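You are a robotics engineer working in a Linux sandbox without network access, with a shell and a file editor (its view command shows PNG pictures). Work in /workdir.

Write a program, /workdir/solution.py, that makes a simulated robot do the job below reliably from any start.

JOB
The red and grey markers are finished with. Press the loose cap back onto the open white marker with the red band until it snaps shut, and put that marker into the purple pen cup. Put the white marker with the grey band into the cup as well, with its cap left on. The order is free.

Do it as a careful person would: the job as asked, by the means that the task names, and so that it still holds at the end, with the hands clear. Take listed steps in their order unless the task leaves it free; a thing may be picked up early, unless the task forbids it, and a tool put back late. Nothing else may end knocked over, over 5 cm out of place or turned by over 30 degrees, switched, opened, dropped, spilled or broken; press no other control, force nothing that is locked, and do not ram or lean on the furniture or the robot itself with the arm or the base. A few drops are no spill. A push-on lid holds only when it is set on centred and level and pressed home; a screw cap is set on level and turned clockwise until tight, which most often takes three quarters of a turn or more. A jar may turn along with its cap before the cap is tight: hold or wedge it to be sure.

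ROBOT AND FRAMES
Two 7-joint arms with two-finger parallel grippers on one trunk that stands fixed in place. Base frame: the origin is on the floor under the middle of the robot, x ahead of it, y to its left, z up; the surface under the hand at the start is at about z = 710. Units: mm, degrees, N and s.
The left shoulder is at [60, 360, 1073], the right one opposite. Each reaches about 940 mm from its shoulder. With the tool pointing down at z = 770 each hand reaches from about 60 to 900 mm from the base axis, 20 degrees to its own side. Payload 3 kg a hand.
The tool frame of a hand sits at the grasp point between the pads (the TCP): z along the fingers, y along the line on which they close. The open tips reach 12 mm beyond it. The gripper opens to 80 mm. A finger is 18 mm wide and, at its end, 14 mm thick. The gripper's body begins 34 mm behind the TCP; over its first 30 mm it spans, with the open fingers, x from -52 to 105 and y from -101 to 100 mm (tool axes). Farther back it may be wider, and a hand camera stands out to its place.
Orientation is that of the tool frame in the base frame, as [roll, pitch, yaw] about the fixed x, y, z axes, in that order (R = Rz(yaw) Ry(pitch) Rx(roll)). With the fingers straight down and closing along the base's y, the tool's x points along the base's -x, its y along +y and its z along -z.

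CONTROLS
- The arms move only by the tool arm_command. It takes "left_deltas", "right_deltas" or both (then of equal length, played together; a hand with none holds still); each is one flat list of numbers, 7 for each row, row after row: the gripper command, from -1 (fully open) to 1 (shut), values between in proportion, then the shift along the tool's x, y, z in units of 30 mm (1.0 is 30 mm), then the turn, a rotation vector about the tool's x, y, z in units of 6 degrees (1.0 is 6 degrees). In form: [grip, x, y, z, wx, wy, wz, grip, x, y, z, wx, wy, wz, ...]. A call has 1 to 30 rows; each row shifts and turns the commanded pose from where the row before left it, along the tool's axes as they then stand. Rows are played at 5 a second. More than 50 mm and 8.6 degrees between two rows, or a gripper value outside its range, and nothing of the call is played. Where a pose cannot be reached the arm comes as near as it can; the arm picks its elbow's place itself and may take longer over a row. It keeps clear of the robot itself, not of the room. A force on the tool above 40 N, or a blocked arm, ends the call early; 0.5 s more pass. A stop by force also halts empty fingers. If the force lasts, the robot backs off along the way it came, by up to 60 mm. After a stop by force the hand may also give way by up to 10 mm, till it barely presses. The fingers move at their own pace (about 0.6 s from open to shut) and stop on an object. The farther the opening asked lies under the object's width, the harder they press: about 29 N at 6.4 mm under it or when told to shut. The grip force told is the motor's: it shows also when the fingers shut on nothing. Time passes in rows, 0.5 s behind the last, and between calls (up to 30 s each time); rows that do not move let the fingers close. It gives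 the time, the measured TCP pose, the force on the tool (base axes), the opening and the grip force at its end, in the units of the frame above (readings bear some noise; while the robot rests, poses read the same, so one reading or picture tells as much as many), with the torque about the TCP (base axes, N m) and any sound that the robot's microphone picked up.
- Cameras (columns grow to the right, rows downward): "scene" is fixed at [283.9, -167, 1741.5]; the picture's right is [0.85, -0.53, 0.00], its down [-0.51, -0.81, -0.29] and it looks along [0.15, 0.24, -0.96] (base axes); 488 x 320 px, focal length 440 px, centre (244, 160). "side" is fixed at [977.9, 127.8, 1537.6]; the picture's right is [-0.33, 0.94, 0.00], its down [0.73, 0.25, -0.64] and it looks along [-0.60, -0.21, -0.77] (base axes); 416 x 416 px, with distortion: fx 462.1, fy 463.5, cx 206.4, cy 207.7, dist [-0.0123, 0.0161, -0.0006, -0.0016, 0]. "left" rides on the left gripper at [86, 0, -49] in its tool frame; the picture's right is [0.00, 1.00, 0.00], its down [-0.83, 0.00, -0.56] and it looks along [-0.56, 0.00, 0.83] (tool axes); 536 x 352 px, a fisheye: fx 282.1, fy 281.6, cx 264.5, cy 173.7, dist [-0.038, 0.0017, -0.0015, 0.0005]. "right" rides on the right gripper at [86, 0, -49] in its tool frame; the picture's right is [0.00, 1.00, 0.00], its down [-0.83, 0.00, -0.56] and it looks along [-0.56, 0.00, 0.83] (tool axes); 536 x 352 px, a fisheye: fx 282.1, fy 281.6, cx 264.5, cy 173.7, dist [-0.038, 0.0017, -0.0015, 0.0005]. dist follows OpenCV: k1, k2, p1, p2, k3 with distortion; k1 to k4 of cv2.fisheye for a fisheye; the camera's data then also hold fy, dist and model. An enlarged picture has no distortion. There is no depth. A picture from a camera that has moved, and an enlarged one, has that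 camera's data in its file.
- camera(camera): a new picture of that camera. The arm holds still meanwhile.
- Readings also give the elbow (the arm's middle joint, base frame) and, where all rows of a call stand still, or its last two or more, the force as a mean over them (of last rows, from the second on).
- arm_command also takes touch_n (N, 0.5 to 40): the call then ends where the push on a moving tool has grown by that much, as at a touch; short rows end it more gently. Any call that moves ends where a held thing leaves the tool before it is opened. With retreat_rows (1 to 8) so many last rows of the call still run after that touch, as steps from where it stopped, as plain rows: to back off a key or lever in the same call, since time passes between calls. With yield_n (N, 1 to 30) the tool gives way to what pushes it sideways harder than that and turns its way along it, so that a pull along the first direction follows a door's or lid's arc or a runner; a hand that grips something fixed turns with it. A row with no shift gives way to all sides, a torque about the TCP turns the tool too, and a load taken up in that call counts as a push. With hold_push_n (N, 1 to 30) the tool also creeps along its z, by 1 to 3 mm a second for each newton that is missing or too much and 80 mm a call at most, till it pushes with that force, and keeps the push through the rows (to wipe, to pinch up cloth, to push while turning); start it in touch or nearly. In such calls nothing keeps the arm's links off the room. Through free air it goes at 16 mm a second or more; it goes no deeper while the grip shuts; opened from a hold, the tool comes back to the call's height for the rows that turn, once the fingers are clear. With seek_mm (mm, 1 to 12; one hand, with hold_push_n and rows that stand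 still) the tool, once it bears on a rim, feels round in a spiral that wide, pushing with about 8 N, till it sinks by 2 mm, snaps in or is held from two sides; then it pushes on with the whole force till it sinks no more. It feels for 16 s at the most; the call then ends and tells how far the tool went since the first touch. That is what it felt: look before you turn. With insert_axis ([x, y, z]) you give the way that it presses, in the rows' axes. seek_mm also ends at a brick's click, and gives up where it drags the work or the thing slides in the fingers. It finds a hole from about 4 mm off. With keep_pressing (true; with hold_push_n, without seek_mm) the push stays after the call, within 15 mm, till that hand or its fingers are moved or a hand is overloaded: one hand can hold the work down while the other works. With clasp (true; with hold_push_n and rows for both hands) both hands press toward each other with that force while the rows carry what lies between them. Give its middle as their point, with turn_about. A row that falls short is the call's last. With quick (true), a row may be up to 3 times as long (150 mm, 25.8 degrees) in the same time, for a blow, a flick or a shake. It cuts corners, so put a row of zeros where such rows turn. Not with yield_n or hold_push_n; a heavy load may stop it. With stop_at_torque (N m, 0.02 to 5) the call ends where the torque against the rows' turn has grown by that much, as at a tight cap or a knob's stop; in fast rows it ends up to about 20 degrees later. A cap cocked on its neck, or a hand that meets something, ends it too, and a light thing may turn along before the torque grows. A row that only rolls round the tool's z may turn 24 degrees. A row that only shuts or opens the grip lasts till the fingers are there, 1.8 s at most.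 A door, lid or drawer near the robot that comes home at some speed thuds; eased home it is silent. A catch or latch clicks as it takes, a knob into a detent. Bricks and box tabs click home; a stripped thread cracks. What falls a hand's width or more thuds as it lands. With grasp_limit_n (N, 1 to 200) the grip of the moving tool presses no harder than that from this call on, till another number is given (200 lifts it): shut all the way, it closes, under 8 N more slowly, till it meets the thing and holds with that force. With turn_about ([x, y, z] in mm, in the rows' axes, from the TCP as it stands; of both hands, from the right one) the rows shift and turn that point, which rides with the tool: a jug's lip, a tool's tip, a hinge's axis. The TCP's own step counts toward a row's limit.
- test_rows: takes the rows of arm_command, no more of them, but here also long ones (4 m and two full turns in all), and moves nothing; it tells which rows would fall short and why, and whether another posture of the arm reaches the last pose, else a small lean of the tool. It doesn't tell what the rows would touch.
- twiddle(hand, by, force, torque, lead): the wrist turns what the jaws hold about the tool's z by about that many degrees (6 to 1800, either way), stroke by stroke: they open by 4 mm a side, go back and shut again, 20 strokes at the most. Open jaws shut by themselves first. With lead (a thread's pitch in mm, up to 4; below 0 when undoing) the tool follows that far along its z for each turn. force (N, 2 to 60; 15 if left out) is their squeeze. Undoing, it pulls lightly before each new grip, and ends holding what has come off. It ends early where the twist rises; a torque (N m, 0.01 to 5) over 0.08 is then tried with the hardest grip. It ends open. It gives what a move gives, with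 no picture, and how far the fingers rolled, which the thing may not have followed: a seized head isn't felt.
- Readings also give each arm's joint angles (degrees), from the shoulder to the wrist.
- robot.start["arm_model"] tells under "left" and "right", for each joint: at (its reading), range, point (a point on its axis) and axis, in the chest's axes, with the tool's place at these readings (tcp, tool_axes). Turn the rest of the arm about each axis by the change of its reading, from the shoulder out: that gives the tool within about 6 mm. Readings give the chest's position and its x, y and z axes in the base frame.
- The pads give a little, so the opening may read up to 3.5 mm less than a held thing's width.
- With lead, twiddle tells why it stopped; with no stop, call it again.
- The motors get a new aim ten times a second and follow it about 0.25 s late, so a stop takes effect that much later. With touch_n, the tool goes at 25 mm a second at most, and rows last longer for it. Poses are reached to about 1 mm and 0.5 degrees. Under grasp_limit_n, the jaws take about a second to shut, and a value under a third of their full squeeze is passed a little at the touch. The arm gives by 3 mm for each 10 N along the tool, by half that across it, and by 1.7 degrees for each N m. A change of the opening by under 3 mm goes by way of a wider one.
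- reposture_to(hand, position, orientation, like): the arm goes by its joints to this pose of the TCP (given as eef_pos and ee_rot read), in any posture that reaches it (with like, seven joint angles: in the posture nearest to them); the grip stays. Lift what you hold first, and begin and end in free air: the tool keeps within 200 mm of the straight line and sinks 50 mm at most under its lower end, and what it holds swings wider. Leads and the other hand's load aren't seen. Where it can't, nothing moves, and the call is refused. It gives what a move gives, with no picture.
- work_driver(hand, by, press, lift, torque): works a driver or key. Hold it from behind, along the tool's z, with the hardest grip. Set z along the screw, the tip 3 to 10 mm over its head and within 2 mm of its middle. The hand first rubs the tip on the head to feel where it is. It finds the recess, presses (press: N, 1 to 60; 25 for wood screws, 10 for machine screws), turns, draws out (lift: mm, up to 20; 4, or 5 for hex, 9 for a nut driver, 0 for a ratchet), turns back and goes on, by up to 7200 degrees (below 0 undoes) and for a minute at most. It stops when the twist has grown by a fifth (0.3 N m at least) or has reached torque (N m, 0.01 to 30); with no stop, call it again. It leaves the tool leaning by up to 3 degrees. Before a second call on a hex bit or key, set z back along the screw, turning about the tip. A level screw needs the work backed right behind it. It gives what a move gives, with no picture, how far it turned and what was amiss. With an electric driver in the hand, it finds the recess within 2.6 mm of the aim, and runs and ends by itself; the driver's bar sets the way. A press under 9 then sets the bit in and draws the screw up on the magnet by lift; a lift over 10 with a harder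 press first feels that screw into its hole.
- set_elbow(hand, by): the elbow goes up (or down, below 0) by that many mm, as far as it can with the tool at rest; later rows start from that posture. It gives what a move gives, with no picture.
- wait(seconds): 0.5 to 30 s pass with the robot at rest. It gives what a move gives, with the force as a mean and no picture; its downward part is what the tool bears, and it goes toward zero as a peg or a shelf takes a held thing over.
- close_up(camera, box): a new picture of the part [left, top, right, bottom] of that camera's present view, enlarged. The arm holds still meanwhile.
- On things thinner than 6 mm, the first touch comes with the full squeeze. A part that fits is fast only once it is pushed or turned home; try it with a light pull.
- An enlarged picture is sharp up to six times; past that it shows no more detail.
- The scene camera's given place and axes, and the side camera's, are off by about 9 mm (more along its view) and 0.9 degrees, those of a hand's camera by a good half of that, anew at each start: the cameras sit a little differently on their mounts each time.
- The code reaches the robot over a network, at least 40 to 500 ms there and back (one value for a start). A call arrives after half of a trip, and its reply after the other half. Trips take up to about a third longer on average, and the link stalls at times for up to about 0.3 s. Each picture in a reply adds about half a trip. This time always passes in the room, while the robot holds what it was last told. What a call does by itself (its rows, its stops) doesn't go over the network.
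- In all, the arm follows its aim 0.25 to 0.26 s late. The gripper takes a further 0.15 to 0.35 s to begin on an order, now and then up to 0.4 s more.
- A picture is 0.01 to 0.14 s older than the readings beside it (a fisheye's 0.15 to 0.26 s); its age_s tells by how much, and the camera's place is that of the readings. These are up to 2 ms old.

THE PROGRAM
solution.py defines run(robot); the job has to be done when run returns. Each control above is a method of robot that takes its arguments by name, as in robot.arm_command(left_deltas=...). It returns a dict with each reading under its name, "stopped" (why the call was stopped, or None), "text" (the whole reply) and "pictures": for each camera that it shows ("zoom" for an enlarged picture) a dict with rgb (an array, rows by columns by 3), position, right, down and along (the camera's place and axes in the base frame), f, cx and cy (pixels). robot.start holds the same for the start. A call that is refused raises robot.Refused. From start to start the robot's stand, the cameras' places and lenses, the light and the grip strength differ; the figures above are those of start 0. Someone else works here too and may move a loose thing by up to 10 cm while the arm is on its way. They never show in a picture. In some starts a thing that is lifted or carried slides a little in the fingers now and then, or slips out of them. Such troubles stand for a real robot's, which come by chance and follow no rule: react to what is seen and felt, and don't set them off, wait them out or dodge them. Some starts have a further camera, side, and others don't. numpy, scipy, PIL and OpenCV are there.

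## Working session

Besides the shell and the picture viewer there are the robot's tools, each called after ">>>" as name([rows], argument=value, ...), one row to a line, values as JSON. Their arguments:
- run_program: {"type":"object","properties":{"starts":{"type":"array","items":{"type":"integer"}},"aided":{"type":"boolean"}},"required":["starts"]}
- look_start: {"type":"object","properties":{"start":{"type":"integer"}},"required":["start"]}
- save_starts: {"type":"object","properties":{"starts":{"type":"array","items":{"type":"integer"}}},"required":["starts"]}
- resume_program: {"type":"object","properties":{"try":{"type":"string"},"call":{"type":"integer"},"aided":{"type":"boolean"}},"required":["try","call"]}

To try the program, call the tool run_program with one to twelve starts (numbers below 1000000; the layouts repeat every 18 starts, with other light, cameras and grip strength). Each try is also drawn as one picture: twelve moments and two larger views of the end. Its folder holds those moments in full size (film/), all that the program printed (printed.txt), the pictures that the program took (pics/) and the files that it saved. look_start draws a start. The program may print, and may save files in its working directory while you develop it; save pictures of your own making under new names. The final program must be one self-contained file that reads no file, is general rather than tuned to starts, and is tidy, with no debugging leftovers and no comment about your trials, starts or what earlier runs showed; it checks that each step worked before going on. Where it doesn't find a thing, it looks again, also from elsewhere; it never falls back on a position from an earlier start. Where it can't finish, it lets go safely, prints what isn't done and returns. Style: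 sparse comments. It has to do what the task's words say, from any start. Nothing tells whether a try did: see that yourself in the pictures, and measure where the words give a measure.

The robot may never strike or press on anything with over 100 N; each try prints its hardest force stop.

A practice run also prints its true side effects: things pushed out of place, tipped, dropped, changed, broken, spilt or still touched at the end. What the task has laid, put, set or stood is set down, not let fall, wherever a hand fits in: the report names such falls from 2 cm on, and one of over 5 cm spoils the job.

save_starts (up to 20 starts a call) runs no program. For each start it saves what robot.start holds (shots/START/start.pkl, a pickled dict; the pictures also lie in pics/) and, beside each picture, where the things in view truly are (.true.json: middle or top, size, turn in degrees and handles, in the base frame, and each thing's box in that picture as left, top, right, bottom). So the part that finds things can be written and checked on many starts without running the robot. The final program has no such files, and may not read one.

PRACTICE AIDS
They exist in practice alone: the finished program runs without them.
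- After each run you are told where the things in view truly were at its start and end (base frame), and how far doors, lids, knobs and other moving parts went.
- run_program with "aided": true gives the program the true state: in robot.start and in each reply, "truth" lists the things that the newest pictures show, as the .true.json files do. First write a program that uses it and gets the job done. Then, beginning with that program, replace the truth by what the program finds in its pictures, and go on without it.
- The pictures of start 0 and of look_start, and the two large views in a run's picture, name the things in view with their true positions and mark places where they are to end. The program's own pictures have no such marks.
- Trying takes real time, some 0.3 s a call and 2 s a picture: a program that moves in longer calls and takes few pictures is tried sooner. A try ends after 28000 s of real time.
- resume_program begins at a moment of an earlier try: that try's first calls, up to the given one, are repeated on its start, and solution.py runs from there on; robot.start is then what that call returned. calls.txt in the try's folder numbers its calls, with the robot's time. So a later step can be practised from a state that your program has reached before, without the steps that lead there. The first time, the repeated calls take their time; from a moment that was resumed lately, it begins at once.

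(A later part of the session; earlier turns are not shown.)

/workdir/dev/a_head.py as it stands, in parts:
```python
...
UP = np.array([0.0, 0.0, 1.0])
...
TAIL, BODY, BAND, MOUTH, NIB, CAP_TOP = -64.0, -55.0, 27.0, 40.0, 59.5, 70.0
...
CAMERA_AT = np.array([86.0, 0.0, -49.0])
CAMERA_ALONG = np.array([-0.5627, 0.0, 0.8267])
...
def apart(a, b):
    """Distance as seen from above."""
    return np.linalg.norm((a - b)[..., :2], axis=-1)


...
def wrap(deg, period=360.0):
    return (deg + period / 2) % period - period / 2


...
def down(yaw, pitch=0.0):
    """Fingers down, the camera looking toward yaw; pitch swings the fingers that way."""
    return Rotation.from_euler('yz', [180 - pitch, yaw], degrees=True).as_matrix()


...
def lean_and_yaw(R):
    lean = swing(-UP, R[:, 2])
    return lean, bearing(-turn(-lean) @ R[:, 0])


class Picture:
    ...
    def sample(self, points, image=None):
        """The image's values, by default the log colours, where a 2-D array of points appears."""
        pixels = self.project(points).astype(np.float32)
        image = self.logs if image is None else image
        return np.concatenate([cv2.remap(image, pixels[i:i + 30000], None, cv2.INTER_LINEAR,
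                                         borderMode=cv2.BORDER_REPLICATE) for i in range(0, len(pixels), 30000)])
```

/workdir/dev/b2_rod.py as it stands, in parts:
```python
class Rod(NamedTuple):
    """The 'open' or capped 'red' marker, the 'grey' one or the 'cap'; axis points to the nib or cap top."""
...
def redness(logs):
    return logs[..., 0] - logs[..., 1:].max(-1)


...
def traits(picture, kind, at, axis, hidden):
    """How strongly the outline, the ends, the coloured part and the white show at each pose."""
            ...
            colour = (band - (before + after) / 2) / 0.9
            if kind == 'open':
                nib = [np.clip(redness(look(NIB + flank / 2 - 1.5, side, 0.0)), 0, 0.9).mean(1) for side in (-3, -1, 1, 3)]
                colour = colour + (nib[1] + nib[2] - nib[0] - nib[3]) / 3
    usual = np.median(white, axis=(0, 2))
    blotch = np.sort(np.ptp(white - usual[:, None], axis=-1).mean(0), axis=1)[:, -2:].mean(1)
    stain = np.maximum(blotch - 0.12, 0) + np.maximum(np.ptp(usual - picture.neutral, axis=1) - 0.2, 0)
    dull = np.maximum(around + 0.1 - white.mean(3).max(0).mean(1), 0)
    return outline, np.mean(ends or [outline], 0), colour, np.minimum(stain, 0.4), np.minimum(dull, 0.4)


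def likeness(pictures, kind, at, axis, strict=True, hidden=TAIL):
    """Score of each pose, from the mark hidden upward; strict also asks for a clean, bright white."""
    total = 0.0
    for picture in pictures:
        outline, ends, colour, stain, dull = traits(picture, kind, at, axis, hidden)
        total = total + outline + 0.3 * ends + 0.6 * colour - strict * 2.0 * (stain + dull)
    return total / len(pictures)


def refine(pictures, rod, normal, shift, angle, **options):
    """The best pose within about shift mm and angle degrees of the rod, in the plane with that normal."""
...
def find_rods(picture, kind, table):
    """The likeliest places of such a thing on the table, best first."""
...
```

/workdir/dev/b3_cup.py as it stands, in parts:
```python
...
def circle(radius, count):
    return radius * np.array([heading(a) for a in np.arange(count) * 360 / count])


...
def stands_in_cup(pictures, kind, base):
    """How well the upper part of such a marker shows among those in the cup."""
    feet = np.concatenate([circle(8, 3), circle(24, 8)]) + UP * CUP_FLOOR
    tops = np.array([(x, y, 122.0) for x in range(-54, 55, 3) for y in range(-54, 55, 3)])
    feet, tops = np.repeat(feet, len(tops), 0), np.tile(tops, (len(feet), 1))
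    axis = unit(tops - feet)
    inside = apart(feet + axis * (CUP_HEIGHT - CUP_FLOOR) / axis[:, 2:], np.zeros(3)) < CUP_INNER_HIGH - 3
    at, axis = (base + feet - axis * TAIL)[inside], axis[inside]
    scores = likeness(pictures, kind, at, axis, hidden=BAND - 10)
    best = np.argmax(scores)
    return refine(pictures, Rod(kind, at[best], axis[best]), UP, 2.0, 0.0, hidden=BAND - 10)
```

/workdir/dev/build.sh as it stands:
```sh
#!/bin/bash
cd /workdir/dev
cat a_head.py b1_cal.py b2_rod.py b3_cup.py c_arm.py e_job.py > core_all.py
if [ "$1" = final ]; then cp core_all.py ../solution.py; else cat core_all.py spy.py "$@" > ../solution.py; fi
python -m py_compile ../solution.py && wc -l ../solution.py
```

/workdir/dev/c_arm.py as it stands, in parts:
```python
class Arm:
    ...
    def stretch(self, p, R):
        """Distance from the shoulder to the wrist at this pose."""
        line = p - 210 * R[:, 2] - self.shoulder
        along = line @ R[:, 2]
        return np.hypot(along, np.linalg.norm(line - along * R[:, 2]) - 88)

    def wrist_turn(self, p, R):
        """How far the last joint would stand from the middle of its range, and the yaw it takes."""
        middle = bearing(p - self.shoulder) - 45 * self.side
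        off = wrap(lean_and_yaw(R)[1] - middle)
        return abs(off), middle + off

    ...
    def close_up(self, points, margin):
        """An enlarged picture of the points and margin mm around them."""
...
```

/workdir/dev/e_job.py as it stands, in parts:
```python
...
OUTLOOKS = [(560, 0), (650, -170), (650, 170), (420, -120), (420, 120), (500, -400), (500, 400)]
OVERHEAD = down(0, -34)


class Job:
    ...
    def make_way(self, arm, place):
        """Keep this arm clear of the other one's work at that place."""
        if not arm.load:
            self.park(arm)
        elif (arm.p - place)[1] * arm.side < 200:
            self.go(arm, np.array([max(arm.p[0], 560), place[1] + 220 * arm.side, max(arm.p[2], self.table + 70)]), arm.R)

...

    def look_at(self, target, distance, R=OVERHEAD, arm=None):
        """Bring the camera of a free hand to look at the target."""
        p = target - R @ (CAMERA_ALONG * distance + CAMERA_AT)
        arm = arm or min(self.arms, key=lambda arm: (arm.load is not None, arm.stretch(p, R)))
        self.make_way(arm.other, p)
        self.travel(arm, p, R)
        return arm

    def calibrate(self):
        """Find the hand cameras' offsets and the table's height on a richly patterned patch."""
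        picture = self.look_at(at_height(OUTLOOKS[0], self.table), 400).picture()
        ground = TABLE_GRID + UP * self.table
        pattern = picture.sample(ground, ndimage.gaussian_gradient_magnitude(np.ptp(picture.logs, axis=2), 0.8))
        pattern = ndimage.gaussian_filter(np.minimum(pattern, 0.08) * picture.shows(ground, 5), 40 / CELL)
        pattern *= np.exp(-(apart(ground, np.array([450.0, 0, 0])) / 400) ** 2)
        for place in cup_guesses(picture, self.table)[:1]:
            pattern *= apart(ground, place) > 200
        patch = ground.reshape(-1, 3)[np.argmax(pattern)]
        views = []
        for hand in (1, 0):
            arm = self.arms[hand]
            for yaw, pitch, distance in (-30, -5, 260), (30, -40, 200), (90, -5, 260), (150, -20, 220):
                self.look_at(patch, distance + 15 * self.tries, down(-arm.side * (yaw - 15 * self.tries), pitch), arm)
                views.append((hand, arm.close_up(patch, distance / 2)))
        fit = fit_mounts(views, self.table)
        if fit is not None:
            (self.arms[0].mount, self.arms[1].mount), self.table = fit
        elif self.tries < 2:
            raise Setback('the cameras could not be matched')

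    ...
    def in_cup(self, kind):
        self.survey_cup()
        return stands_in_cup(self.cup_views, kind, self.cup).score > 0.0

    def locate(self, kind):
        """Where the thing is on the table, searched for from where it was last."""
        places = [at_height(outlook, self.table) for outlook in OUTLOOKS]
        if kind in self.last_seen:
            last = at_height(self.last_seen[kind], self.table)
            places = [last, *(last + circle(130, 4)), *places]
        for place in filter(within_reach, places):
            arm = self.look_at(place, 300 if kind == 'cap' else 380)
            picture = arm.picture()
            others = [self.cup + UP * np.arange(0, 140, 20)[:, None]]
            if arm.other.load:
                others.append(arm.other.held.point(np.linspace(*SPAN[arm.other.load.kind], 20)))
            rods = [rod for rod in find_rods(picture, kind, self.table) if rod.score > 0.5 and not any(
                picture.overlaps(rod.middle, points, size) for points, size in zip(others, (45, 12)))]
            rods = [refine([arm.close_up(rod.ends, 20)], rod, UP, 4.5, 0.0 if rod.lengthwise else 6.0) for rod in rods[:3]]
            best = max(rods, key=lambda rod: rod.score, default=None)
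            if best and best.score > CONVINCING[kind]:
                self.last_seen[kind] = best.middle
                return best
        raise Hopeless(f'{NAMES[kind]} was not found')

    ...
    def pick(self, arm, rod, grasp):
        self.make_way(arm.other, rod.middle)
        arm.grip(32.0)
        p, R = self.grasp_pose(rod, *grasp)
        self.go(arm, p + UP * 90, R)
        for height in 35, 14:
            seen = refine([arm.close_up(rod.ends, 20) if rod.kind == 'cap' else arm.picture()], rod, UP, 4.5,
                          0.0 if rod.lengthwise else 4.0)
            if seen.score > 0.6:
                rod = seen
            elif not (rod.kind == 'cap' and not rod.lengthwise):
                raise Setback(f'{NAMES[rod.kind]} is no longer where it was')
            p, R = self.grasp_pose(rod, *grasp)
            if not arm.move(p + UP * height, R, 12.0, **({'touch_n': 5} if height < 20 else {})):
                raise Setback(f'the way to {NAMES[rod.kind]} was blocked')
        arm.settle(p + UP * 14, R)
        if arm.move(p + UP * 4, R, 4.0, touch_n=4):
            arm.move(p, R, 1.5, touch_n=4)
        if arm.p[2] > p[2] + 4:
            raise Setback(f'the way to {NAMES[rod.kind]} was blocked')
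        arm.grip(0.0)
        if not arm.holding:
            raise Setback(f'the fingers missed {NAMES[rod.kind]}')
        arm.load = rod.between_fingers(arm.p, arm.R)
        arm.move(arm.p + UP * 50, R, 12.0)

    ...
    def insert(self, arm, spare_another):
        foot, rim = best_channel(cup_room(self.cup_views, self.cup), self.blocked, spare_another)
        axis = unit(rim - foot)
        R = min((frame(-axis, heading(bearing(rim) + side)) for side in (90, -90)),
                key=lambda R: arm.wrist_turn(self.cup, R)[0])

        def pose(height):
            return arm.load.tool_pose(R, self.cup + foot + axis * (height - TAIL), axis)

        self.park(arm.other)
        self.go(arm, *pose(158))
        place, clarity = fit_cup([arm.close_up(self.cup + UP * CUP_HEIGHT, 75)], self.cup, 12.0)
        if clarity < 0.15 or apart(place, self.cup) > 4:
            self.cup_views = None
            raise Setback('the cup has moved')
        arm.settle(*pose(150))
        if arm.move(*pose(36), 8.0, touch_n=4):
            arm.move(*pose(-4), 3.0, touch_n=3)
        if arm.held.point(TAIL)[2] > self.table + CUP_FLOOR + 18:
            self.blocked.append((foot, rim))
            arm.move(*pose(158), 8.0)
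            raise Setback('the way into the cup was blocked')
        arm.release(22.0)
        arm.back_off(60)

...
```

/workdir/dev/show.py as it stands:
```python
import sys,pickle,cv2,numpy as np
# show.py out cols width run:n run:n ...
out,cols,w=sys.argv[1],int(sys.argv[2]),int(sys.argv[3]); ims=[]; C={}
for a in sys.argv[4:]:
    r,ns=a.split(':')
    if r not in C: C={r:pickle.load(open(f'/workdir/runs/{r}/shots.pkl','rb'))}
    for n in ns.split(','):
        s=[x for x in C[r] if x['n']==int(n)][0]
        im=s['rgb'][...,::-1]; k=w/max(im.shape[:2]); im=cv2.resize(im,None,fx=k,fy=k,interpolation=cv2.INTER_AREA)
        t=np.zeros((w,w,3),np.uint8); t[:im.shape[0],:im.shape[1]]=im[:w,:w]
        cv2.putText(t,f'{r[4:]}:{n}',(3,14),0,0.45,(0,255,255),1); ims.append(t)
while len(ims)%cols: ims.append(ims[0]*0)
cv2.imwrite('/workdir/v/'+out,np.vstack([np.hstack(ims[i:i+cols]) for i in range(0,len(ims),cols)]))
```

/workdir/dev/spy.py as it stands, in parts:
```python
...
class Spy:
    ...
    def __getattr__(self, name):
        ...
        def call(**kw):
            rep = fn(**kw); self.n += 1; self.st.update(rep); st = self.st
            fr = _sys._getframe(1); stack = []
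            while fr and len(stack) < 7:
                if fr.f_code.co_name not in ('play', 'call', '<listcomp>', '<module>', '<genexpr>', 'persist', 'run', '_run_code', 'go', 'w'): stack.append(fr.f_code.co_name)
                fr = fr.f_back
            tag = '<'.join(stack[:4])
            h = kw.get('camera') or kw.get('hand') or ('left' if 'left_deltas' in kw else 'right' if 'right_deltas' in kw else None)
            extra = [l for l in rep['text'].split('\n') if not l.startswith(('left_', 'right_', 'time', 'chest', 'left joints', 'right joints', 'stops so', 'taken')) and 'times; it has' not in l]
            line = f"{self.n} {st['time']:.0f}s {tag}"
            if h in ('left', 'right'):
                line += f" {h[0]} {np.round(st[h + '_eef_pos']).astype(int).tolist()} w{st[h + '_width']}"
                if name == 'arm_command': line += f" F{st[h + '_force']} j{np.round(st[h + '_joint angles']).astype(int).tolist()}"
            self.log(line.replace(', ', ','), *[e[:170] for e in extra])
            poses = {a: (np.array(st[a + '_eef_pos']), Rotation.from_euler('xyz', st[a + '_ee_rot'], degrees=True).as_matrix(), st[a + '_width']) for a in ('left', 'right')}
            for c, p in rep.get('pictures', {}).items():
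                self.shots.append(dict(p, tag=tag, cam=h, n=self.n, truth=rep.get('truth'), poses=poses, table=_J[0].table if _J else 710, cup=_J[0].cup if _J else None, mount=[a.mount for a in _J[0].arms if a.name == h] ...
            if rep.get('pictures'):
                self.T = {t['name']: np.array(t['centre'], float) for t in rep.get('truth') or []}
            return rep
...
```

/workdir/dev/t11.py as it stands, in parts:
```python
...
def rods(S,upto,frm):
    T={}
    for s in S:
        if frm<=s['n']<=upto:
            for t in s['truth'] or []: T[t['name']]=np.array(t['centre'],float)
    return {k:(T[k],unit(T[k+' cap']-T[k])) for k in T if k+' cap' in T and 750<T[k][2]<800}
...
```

>>> run_program(starts=[18], aided=true)

```text
start 18: the program ran to its end; ended at 433 s after 200 calls; force stops 0; side effects: none; picture: runs/012_start18/film.png
truly, at the start (base frame, mm): red marker middle [681.0, -81.0, 716.0], turned -127.0 degrees; pen cup middle [432.0, 161.0, 759.0], turned -90.0 degrees; grey marker middle [330.0, 16.0, 716.0], turned -92.0 degrees; mint green marker cap middle [451.0, 173.0, 823.0], turned -139.0 degrees; lilac marker cap middle [465.0, 181.0, 820.0], turned -154.0 degrees; light blue marker cap middle [396.0, 167.0, 831.0], turned 27.0 degrees; pine green marker cap middle [463.0, 141.0, 826.0], turned 106.0 degrees; salmon marker cap middle [451.0, 130.0, 829.0], turned 79.0 degrees; yellow marker cap middle [438.0, 122.0, 825.0], turned 84.0 degrees; turquoise marker cap middle [423.0, 124.0, 825.0], turned 101.0 degrees; orchid pink marker cap middle [403.0, 137.0, 819.0], turned 62.0 degrees; light blue marker middle [407.0, 173.0, 777.0], turned 27.0 degrees; pine green marker middle [456.0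, 159.0, 775.0], turned 106.0 degrees; lilac marker middle [443.0, 168.0, 772.0], turned -154.0 degrees; salmon marker middle [455.0, 144.0, 777.0], turned 79.0 degrees; mint green marker middle [435.0, 157.0, 774.0], turned -139.0 degrees
truly, at the end (base frame, mm): red marker middle [413.0, 184.0, 778.0], turned 117.0 degrees; pen cup middle [432.0, 160.0, 759.0], turned -90.0 degrees; grey marker middle [446.0, 186.0, 778.0], turned 65.0 degrees; grey marker cap middle [448.0, 190.0, 832.0], turned 65.0 degrees; red marker cap middle [407.0, 184.0, 832.0], turned 117.0 degrees; lilac marker cap middle [465.0, 180.0, 821.0], turned -166.0 degrees; mint green marker cap middle [451.0, 172.0, 823.0], turned -140.0 degrees; pine green marker cap middle [462.0, 139.0, 827.0], turned 103.0 degrees; light blue marker cap middle [398.0, 145.0, 829.0], turned 22.0 degrees; lilac marker middle [443.0, 166.0, 773.0], turned -166.0 degrees; salmon marker cap middle [451.0, 129.0, 829.0], turned 80.0 degrees; pine green marker middle [458.0, 158.0, 776.0], turned 103.0 degrees; orchid pink marker cap middle [404.0, 136.0, 821.0], turned 58.0 degrees; light blue marker middle [404.0, 160.0, 777.0], turned 22.0 degrees; orchid pink marker middle [418.0, 158.0, 773.0], turned 58.0 degrees; mint green marker middle [435.0, 156.0, 774.0], turned -140.0 degrees
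truly, parts that move: table drawer slides from 0 (shut) to 300 (open) mm: 0 at the start, 0 to 0 on the way, 0 at the end
```

```bash
cd /workdir/runs/012_start18; cat printed.txt | head; sed -E 's/ F\[[^]]*\]//' log.txt | cut -c1-170 | awk '/^ / || /stop|heard|reach/ || /travel<|reposture|park/' | cut -c1-160
```

```text
1 3s travel<park<make_way<look_at l [480,520,1000] w80.1 j[-6,-12,-14,143,-4,49,-18]
2 6s travel<look_at<calibrate<_run_module_as_main r [602,-1,1022] w80.1 j[22,45,10,59,10,107,32]
4 11s travel<look_at<calibrate<_run_module_as_main r [414,-84,879] w80.1 j[26,4,12,146,7,32,61]
6 16s travel<look_at<calibrate<_run_module_as_main r [500,-79,816] w80.1 j[21,41,13,97,-6,83,7]
8 21s travel<look_at<calibrate<_run_module_as_main r [451,-152,881] w80.1 j[8,4,20,147,-11,33,-53]
10 26s travel<look_at<calibrate<_run_module_as_main r [444,-100,848] w80.1 j[14,11,20,144,-56,26,-66]
12 33s travel<park<make_way<look_at r [476,-494,1000] w80.1 j[-18,-14,0,146,0,47,-27]
13 34s travel<park<make_way<look_at r [479,-520,1001] w80.1 j[-20,-12,-1,143,0,49,-21]
14 36s park<make_way<look_at<calibrate r [480,-520,1001] w80.1
15 42s travel<look_at<calibrate<_run_module_as_main l [413,-129,880] w80.1 j[29,27,25,115,-9,41,88]
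17 47s travel<look_at<calibrate<_run_module_as_main l [498,-132,817] w80.1 j[37,78,27,31,-14,112,22]
19 52s travel<look_at<calibrate<_run_module_as_main l [453,-62,879] w80.1 j[4,31,45,117,-33,50,-20]
21 56s travel<look_at<calibrate<_run_module_as_main l [442,-112,849] w80.1 j[15,38,43,112,-60,54,-56]
    fit_mounts [[0.2,0.5,1.7],[-1.0,-2.7,-3.8]] 709.9 14.0s
23 77s travel<park<make_way<look_at l [478,482,1000] w80.1 j[-40,-16,24,146,9,48,-32]
24 78s travel<park<make_way<look_at l [480,519,1000] w80.1 j[-44,-12,23,143,6,48,-26]
25 80s park<make_way<look_at<find_cup l [480,519,1000] w80.1
26 85s travel<look_at<find_cup<survey_cup r [599,0,1022] w80.1 j[27,44,3,59,14,107,30]
28 90s travel<park<make_way<look_at r [482,-520,997] w80.1 j[1,-11,-22,142,-6,48,-17]
29 94s travel<look_at<find_cup<survey_cup l [493,138,942] w80.1 j[17,17,5,114,11,81,18]
    fit_cup [432.0,160.0,709.9] 0.48 
31 96s travel<look_at<survey_cup<_run_module_as_main l [474,161,920] w80.1 j[16,15,5,120,11,76,16]
33 98s travel<look_at<survey_cup<_run_module_as_main l [519,134,922] w80.1 j[17,23,5,108,11,81,18]
35 100s travel<look_at<survey_cup<_run_module_as_main l [520,187,921] w80.1 j[14,21,3,112,8,80,14]
37 102s travel<look_at<survey_cup<_run_module_as_main l [475,210,921] w80.1 j[13,13,3,123,9,76,12]
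39 104s travel<look_at<survey_cup<_run_module_as_main l [430,187,922] w80.1 j[15,8,5,130,11,74,14]
41 106s travel<look_at<survey_cup<_run_module_as_main l [430,133,920] w80.1 j[18,11,8,127,13,74,19]
43 108s travel<look_at<survey_cup<_run_module_as_main l [475,107,921] w80.1 j[19,19,8,115,12,78,20]
    fit_cup [431.8,160.0,709.9] 0.55 
45 112s travel<park<make_way<look_at l [480,522,1000] w80.1 j[-4,-12,-16,142,-4,49,-18]
46 117s travel<look_at<locate<fetch r [602,0,1002] w80.1 j[27,45,2,61,14,104,29]
    find_rods 1.47 [680.0,-81.0] | 0.86 [741.0,-57.0] | 0.85 [683.0,-87.0] | 0.75 [705.0,-104.0] 
    refine open 1.96 [680.0,-81.0,716.0] [0.96,0.29,0.0] err[-1.3,-0.1,0.1] moved[0.2,0.1,0.0] 0.6d 
    refine open 1.04 [741.0,-55.0,716.0] [-0.88,-0.47,0.0] err[60.3,25.5,0.1] moved[-0.1,1.2,0.0] 2.4d 
    refine open 1.02 [681.0,-85.0,716.0] [0.9,0.44,0.0] err[0.3,-3.6,0.1] moved[-1.3,2.7,0.0] 6.6d 
52 125s travel<pick<fetch<cap_marker r [678,-83,814] w32.5 j[25,42,-1,96,1,42,7]
    refine open 1.56 [681.0,-81.0,716.0] [0.96,0.29,0.0] err[0.1,-0.2,0.1] moved[1.4,-0.2,0.0] 0.0d 
    refine open 1.52 [680.0,-82.0,716.0] [0.95,0.3,0.0] err[-1.3,-1.3,0.1] moved[-1.4,-1.0,0.0] 0.4d 
62 141s travel<make_way<look_at<locate r [680,-219,780] w11.3 j[15,40,-2,106,3,34,-7]
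63 146s travel<look_at<locate<fetch l [602,-3,922] w80.1 j[24,49,7,66,11,96,28]
    find_rods 1.11 [636.0,35.0] | 0.77 [404.0,-160.0] | 0.73 [458.0,-92.0] | 0.73 [405.0,-76.0] 
    refine cap 1.23 [634.0,34.0,716.0] [-0.99,-0.17,0.0] err[14.5,5.3,-8.9] moved[-1.6,-0.6,0.0] 3.9d 
    refine cap 0.93 [404.0,-159.0,716.0] [0.55,0.84,0.0] err[-215.7,-188.2,-8.9] moved[0.7,0.4,0.0] 1.9d 
    refine cap 0.39 [464.0,-94.0,716.0] [0.99,-0.14,0.0] err[-155.6,-123.3,-8.9] moved[6.9,-2.6,0.0] 8.0d 
69 156s travel<pick<fetch<cap_marker l [632,34,922] w32.6 j[4,33,30,99,-17,55,-117]
70 158s travel<pick<fetch<cap_marker l [633,34,814] w32.6 j[6,43,26,100,-27,43,-124]
    refine cap 0.55 [629.0,31.0,716.0] [-0.99,-0.12,0.0] err[8.6,2.0,-8.9] moved[-5.9,-3.3,0.0] 2.6d 
    refine cap 0.48 [628.0,38.0,716.0] [-0.98,-0.19,0.0] err[8.1,9.4,-8.9] moved[-6.4,4.0,0.0] 1.0d 
  SETBACK the fingers missed the loose cap
82 182s travel<look_at<locate<fetch l [668,35,920] w21.9 j[19,54,11,56,3,95,-9]
83 184s travel<look_at<locate<fetch l [674,35,921] w21.9 j[21,70,8,27,6,112,19] left hand out of reach, approached as far as the arm can: row 6 (row 6: the arm 
    find_rods 1.20 [610.0,31.0] | 0.97 [743.0,-264.0] | 0.89 [724.0,-277.0] | 0.75 [718.0,-270.0] 
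    refine cap 1.59 [612.0,30.0,725.0] [0.0,0.0,1.0] err[0.7,0.2,-0.1] moved[1.9,-0.9,0.0] 0.0d 
    refine cap 1.06 [603.0,21.0,716.0] [0.64,0.77,0.0] err[-8.4,-9.1,-8.9] moved[0.6,1.4,0.0] 1.8d 
88 190s travel<pick<fetch<cap_marker l [611,29,824] w32.1 j[25,36,7,106,-6,39,35]
    refine cap 1.52 [609.0,30.0,725.0] [0.0,0.0,1.0] err[-1.5,0.4,-0.1] moved[-2.2,0.2,0.0] 0.0d 
    refine cap 1.37 [611.0,31.0,725.0] [0.0,0.0,1.0] err[-0.4,0.9,-0.1] moved[1.1,0.6,0.0] 0.0d 
100 211s travel<line_up<cap_marker<_run_module_as_main r [620,-207,807] w11.3 j[-43,49,50,121,22,28,-113]
101 215s travel<line_up<cap_marker<_run_module_as_main l [622,-100,903] w11.4 j[1,43,40,102,36,22,-3]
    refine open 1.83 [620.0,-199.0,803.0] [0.0,0.71,0.7] err[0.3,0.2,0.3] moved[0.0,1.7,1.7] 0.5d 
109 230s move<cap_marker<_run_module_as_main l [621,-158,844] w11.4 j[11,54,37,92,33,19,-1] heard: snap stopped in row 13 (left hand): the force on the tool cha
    refine red 1.21 [621.0,-200.0,802.0] [0.0,0.71,0.7] err[0.7,-0.8,-0.8] moved[-0.0,-1.6,-1.6] 0.0d 
    best_channel [-9.0,21.0] [-12.3,26.3] 
114 244s travel<park<insert<stow r [478,-520,1000] w40.4 j[-82,-23,60,142,25,53,-39]
115 248s park<insert<stow<_run_module_as_main r [480,-520,1000] w40.4
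116 254s travel<insert<stow<_run_module_as_main l [472,98,996] w11.4 j[-16,-11,46,141,31,42,-104]
117 257s travel<insert<stow<_run_module_as_main l [413,198,998] w11.4 j[-9,-28,34,155,24,49,-149]
    fit_cup [432.5,161.9,709.9] 0.46 
123 272s move<insert<stow<_run_module_as_main l [418,189,840] w11.4 j[-16,5,39,159,-5,14,-127] stopped in row 15 (left hand): the force on the tool changed by a
126 283s travel<look_at<find_cup<survey_cup l [471,162,941] w22.8 j[-21,16,44,122,2,76,15]
127 284s travel<look_at<find_cup<survey_cup l [475,159,942] w22.8 j[-19,18,42,120,2,78,24]
    fit_cup [432.0,159.1,709.9] 0.45 
129 286s travel<look_at<survey_cup<in_cup l [475,160,921] w22.8 j[-18,20,41,120,0,76,24]
131 288s travel<look_at<survey_cup<in_cup l [521,133,921] w22.8 j[-13,29,39,108,-3,80,29]
133 290s travel<look_at<survey_cup<in_cup l [519,185,921] w22.8 j[-17,25,38,112,-3,80,23]
135 292s travel<look_at<survey_cup<in_cup l [474,212,922] w22.8 j[-23,17,40,124,0,76,19]
137 294s travel<look_at<survey_cup<in_cup l [431,184,920] w22.8 j[-22,11,43,131,5,73,20]
139 296s travel<look_at<survey_cup<in_cup l [431,133,924] w22.8 j[-17,15,44,127,6,73,26]
141 298s travel<look_at<survey_cup<in_cup l [474,107,921] w22.8 j[-13,24,42,116,0,76,30]
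    fit_cup [431.8,159.4,709.9] 0.51 
    stands_in_cup red 0.98 [406.0,162.0,774.0] [-0.15,-0.23,0.96] err[-12.3,-21.4,-3.6] 2.2s
143 305s travel<park<make_way<look_at l [479,519,998] w22.8 j[-41,-12,20,143,6,49,-25]
144 307s park<make_way<look_at<locate l [480,520,1000] w22.8
145 312s travel<look_at<locate<fetch r [603,0,1001] w40.4 j[26,45,4,61,14,104,29]
    find_rods 1.18 [329.0,17.0] | 1.00 [479.0,63.0] | 0.91 [486.0,21.0] | 0.87 [488.0,80.0] 3.3s
    refine grey 1.34 [329.0,16.0,716.0] [0.01,-1.0,0.0] err[-0.8,-0.1,0.1] moved[0.0,-1.1,0.0] 0.0d 
    refine grey 1.07 [476.0,59.0,716.0] [0.15,-0.99,0.0] err[145.7,42.8,0.1] moved[-2.9,-4.6,0.0] 2.6d 
    refine grey 0.96 [483.0,21.0,716.0] [0.3,-0.96,0.0] err[152.9,5.1,0.1] moved[-3.5,0.4,0.0] 5.9d 
150 321s travel<park<make_way<pick r [478,-519,1000] w40.4 j[4,-13,-24,143,-7,50,-15]
152 328s travel<pick<fetch<stow l [329,16,812] w32.4 j[40,14,10,149,-9,18,-31]
    refine grey 1.23 [331.0,16.0,716.0] [0.01,-1.0,0.0] err[0.7,-0.5,0.1] moved[1.5,-0.4,0.0] 0.0d 
    refine grey 1.20 [331.0,16.0,716.0] [0.01,-1.0,0.0] err[0.7,0.1,0.1] moved[-0.0,0.6,0.0] 0.4d 
163 349s travel<line_up<hand_over<stow l [618,22,806] w11.6 j[9,40,19,109,67,32,-127]
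164 353s travel<line_up<hand_over<stow r [618,-85,901] w32.4 j[24,24,-6,117,70,48,-35]
    refine grey 1.28 [618.0,18.0,799.0] [-0.01,-0.71,0.71] err[0.3,1.5,-1.6] moved[0.0,1.9,-1.6] 0.0d 
    refine grey 1.14 [618.0,16.0,801.0] [-0.01,-0.71,0.7] err[-0.1,-0.5,0.0] moved[-0.4,-1.9,1.8] 0.0d 
    best_channel [12.0,21.0] [12.3,26.3] 
173 373s travel<park<insert<stow l [479,522,1000] w39.7 j[-20,-11,-2,143,0,48,-21]
174 380s travel<insert<stow<_run_module_as_main r [498,130,997] w11.3 j[46,19,1,106,11,47,-68]
175 383s travel<insert<stow<_run_module_as_main r [444,196,995] w11.3 j[50,28,7,90,-5,64,-96]
    fit_cup [433.2,160.1,709.9] 0.42 
180 396s move<insert<stow<_run_module_as_main r [444,188,839] w11.3 j[50,39,6,96,-7,47,-96] stopped in row 15 (right hand): the force on the tool changed by as 
183 407s travel<park<make_way<look_at r [478,-521,998] w21.8 j[5,-12,-26,143,-7,49,-16]
184 411s travel<look_at<find_cup<survey_cup l [476,159,941] w39.7 j[2,15,20,119,8,79,19]
    fit_cup [431.9,159.5,709.9] 0.37 
186 413s travel<look_at<survey_cup<in_cup l [474,159,920] w39.7 j[2,16,20,120,7,76,19]
188 415s travel<look_at<survey_cup<in_cup l [519,133,922] w39.7 j[4,24,20,108,5,80,22]
190 417s travel<look_at<survey_cup<in_cup l [520,187,922] w39.7 j[0,21,18,112,4,80,16]
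192 419s travel<look_at<survey_cup<in_cup l [475,211,922] w39.7 j[-1,14,17,123,6,76,14]
194 421s travel<look_at<survey_cup<in_cup l [430,184,921] w39.7 j[1,9,20,130,9,74,16]
196 423s travel<look_at<survey_cup<in_cup l [430,135,922] w39.7 j[4,12,22,126,11,74,21]
198 425s travel<look_at<survey_cup<in_cup l [474,107,921] w39.7 j[6,20,21,116,8,77,24]
    fit_cup [431.6,159.5,709.9] 0.48 
    stands_in_cup grey 0.99 [456.0,156.0,774.0] [0.1,-0.3,0.95] err[10.5,-30.4,-4.4] 3.6s
200 433s travel<park<finish<_run_module_as_main l [477,521,999] w39.7 j[-16,-12,-5,143,-1,48,-20]
```

View /workdir/runs/012_start18/film.png

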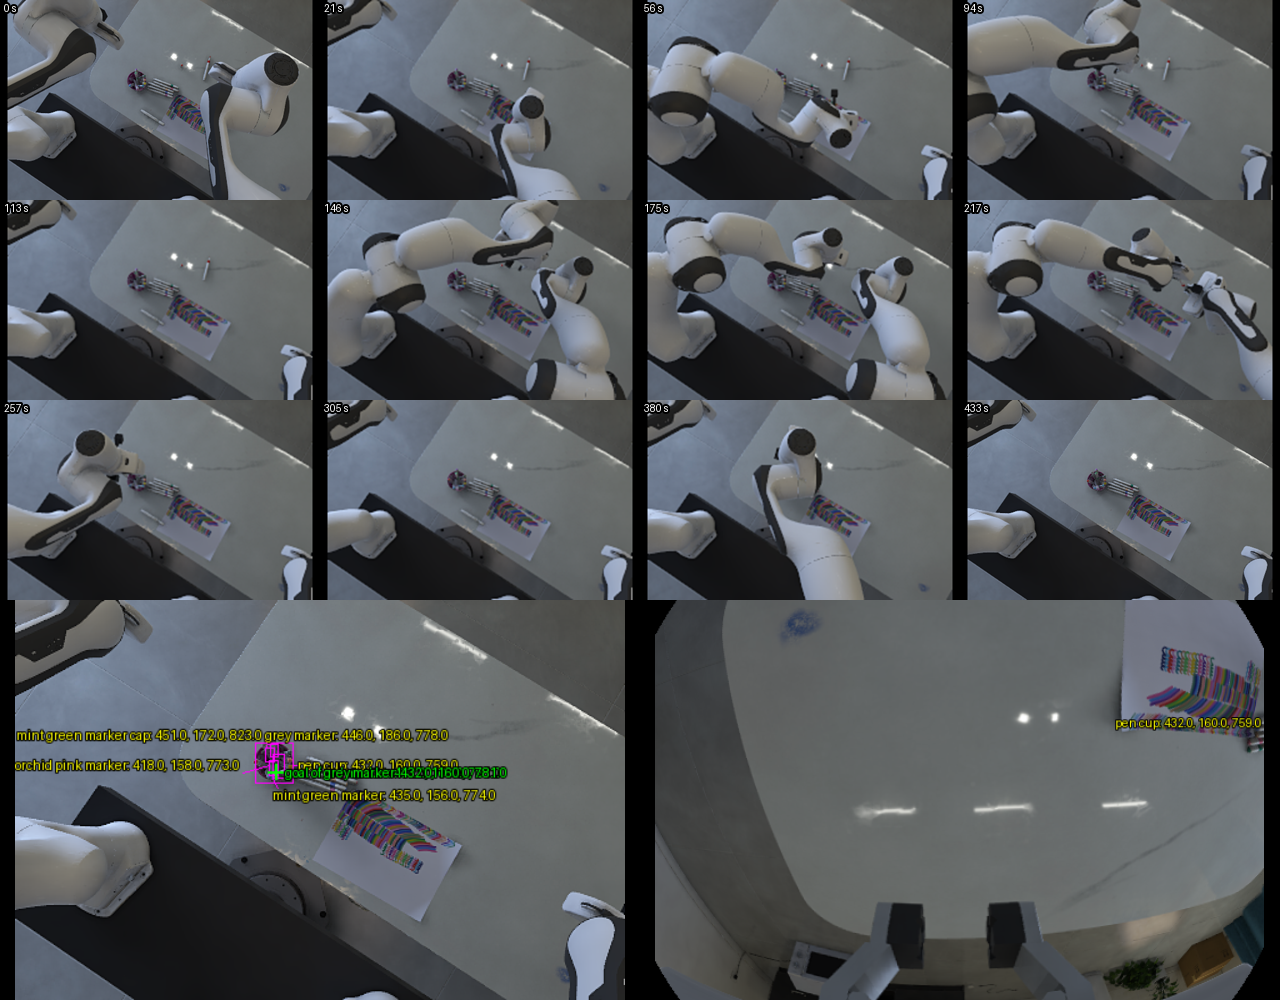

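```bash
cd /workdir/dev; python show.py a.png 4 400 012_start18:64,65,71,84,85,89,130,132,134,136,138,140,187,191,193,195
```

```text
(no output)
```

View /workdir/v/a.png

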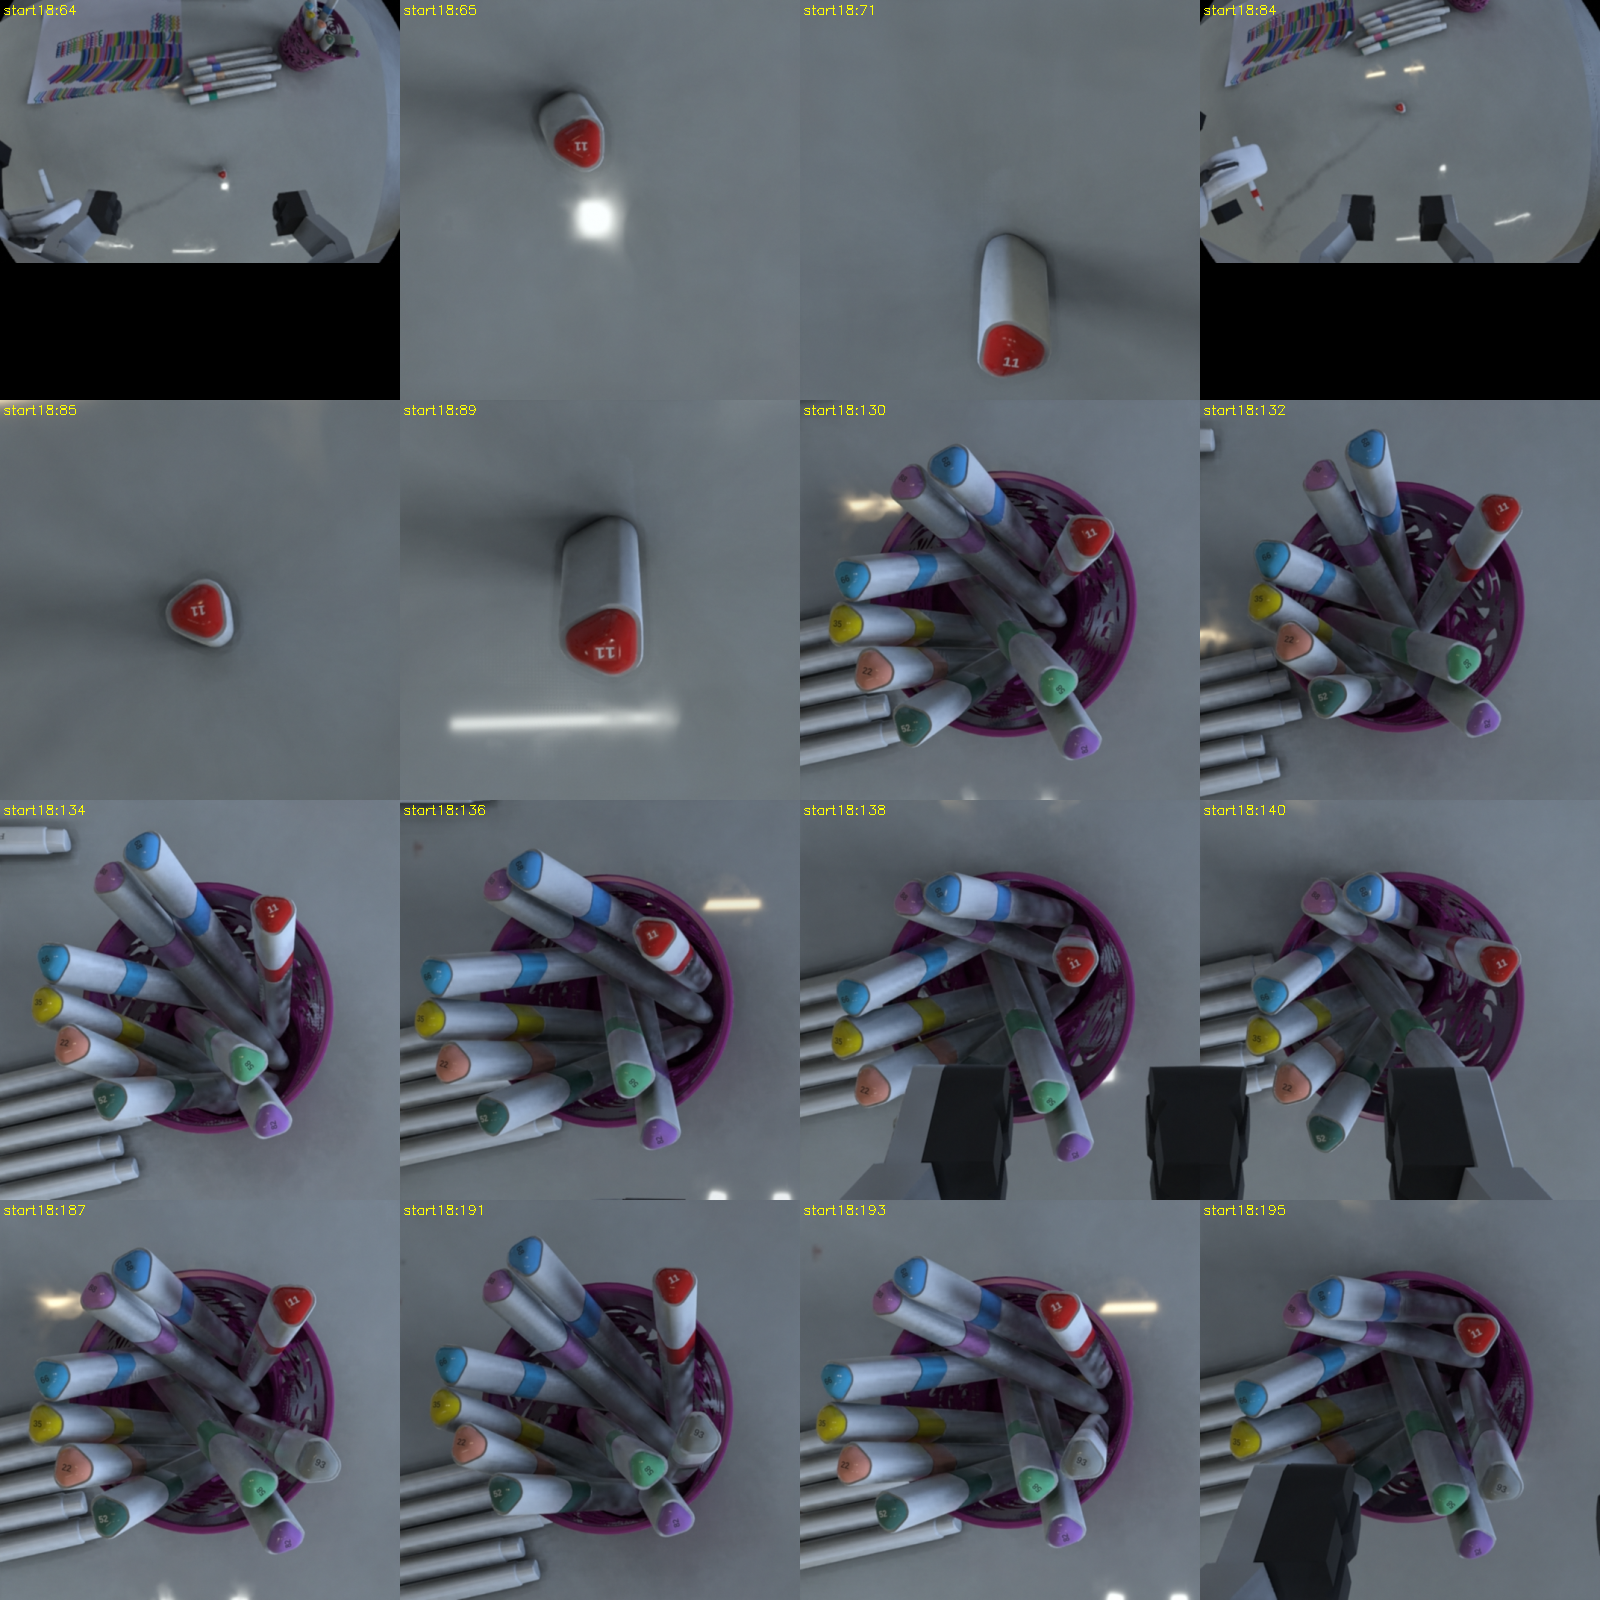

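```bash
cd /workdir/dev; python - <<'E'
def rep(f,*pairs):
    s=open(f).read()
    for a,b in pairs:
        assert s.count(a)==1,(f,a,s.count(a))
        s=s.replace(a,b)
    open(f,'w').write(s)
open('ed.py','w').write('''def rep(f,*pairs):
    s=open(f).read()
    for a,b in pairs:
        assert s.count(a)==1,(f,a,s.count(a))
        s=s.replace(a,b)
    open(f,'w').write(s)
''')
rep('b2_rod.py',("colour, np.minimum(stain, 0.4), np.minimum(dull, 0.4)","colour, (np.minimum(stain, 0.4) + np.minimum(dull, 0.4)) * (facing[:, 0] < 0.95)"),
("outline, ends, colour, stain, dull = traits","outline, ends, colour, flaws = traits"),("2.0 * (stain + dull)","2.0 * flaws"))
s=open('b3_cup.py').read()
i=s.index("    scores = likeness(pictures, kind, at, axis, hidden")
s=s[:i]+'''    scores = 0.0
    for picture in pictures:
        top = picture.sample((at + axis * (CAP_TOP - 1))[:, None] + circle(3, 6)).mean(1) - picture.neutral
        tint = np.minimum(redness(top) - 0.8, 0) if kind == 'red' else -np.ptp(top, axis=1)
        scores = scores + (traits(picture, kind, at, axis, BAND - 10)[0] + tint) / len(pictures)
    best = np.argmax(scores)
    return Rod(kind, at[best], axis[best], scores[best])
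'''
open('b3_cup.py','w').write(s)
rep('e_job.py',
('''    def look_at(self, target, distance, R=OVERHEAD, arm=None):
        """Bring the camera of a free hand to look at the target."""
        p = target - R @ (CAMERA_ALONG * distance + CAMERA_AT)
        arm = arm or min(self.arms, key=lambda arm: (arm.load is not None, arm.stretch(p, R)))
        self.make_way(arm.other, p)
''','''    def look_at(self, target, distance, yaw=0, pitch=-34, arm=None):
        """Bring the camera of a free hand to look at the target, by default straight down."""
        arm = arm or min(self.arms, key=lambda arm: (arm.load is not None, apart(arm.shoulder, target)))
        for lean in np.arange(pitch, 20, 8):
            R = down(yaw, lean)
            p = target - R @ (CAMERA_ALONG * distance + CAMERA_AT)
            if arm.stretch(p, R) < 695:
                break
        self.make_way(arm.other, p)
        arm.opening = 80.0
'''),
("OVERHEAD = down(0, -34)\n",""),
("down(-arm.side * (yaw - 15 * self.tries), pitch), arm)","-arm.side * (yaw - 15 * self.tries), pitch, arm)"),
("            pattern *= apart(ground, place) > 200\n","            pattern *= apart(ground, place) > 200\n            self.cup = place\n"),
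("[refine([arm.close_up(rod.ends, 20)], rod, UP, 4.5, 0.0 if rod.lengthwise else 6.0) for rod in rods[:3]]","[rod for guess in rods[:3] for rod in find_rods(arm.close_up(guess.ends, 25), kind, self.table)]"),
('''            seen = refine([arm.close_up(rod.ends, 20) if rod.kind == 'cap' else arm.picture()], rod, UP, 4.5,
                          0.0 if rod.lengthwise else 4.0)
            if seen.score > 0.6:
                rod = seen
            elif not (rod.kind == 'cap' and not rod.lengthwise):
''','''            picture = arm.close_up(rod.ends, 20) if rod.kind == 'cap' else arm.picture()
            rod = refine([picture], rod, UP, 4.5, 0.0 if rod.lengthwise else 4.0)
            if rod.score < 0.7:
'''),
("key=lambda R: arm.wrist_turn(self.cup, R)[0])","key=lambda R: arm.wrist_turn(self.cup, R)[0] + abs(wrap(lean_and_yaw(R)[1] - arm.yaw)) / 2)"),
(".score > 0.0",".score > -1.0"),
)
rep('spy.py',("'go', 'w')","'go', 'w', '_run_module_as_main')"))
E
./build.sh
```

```text
1071 ../solution.py
```

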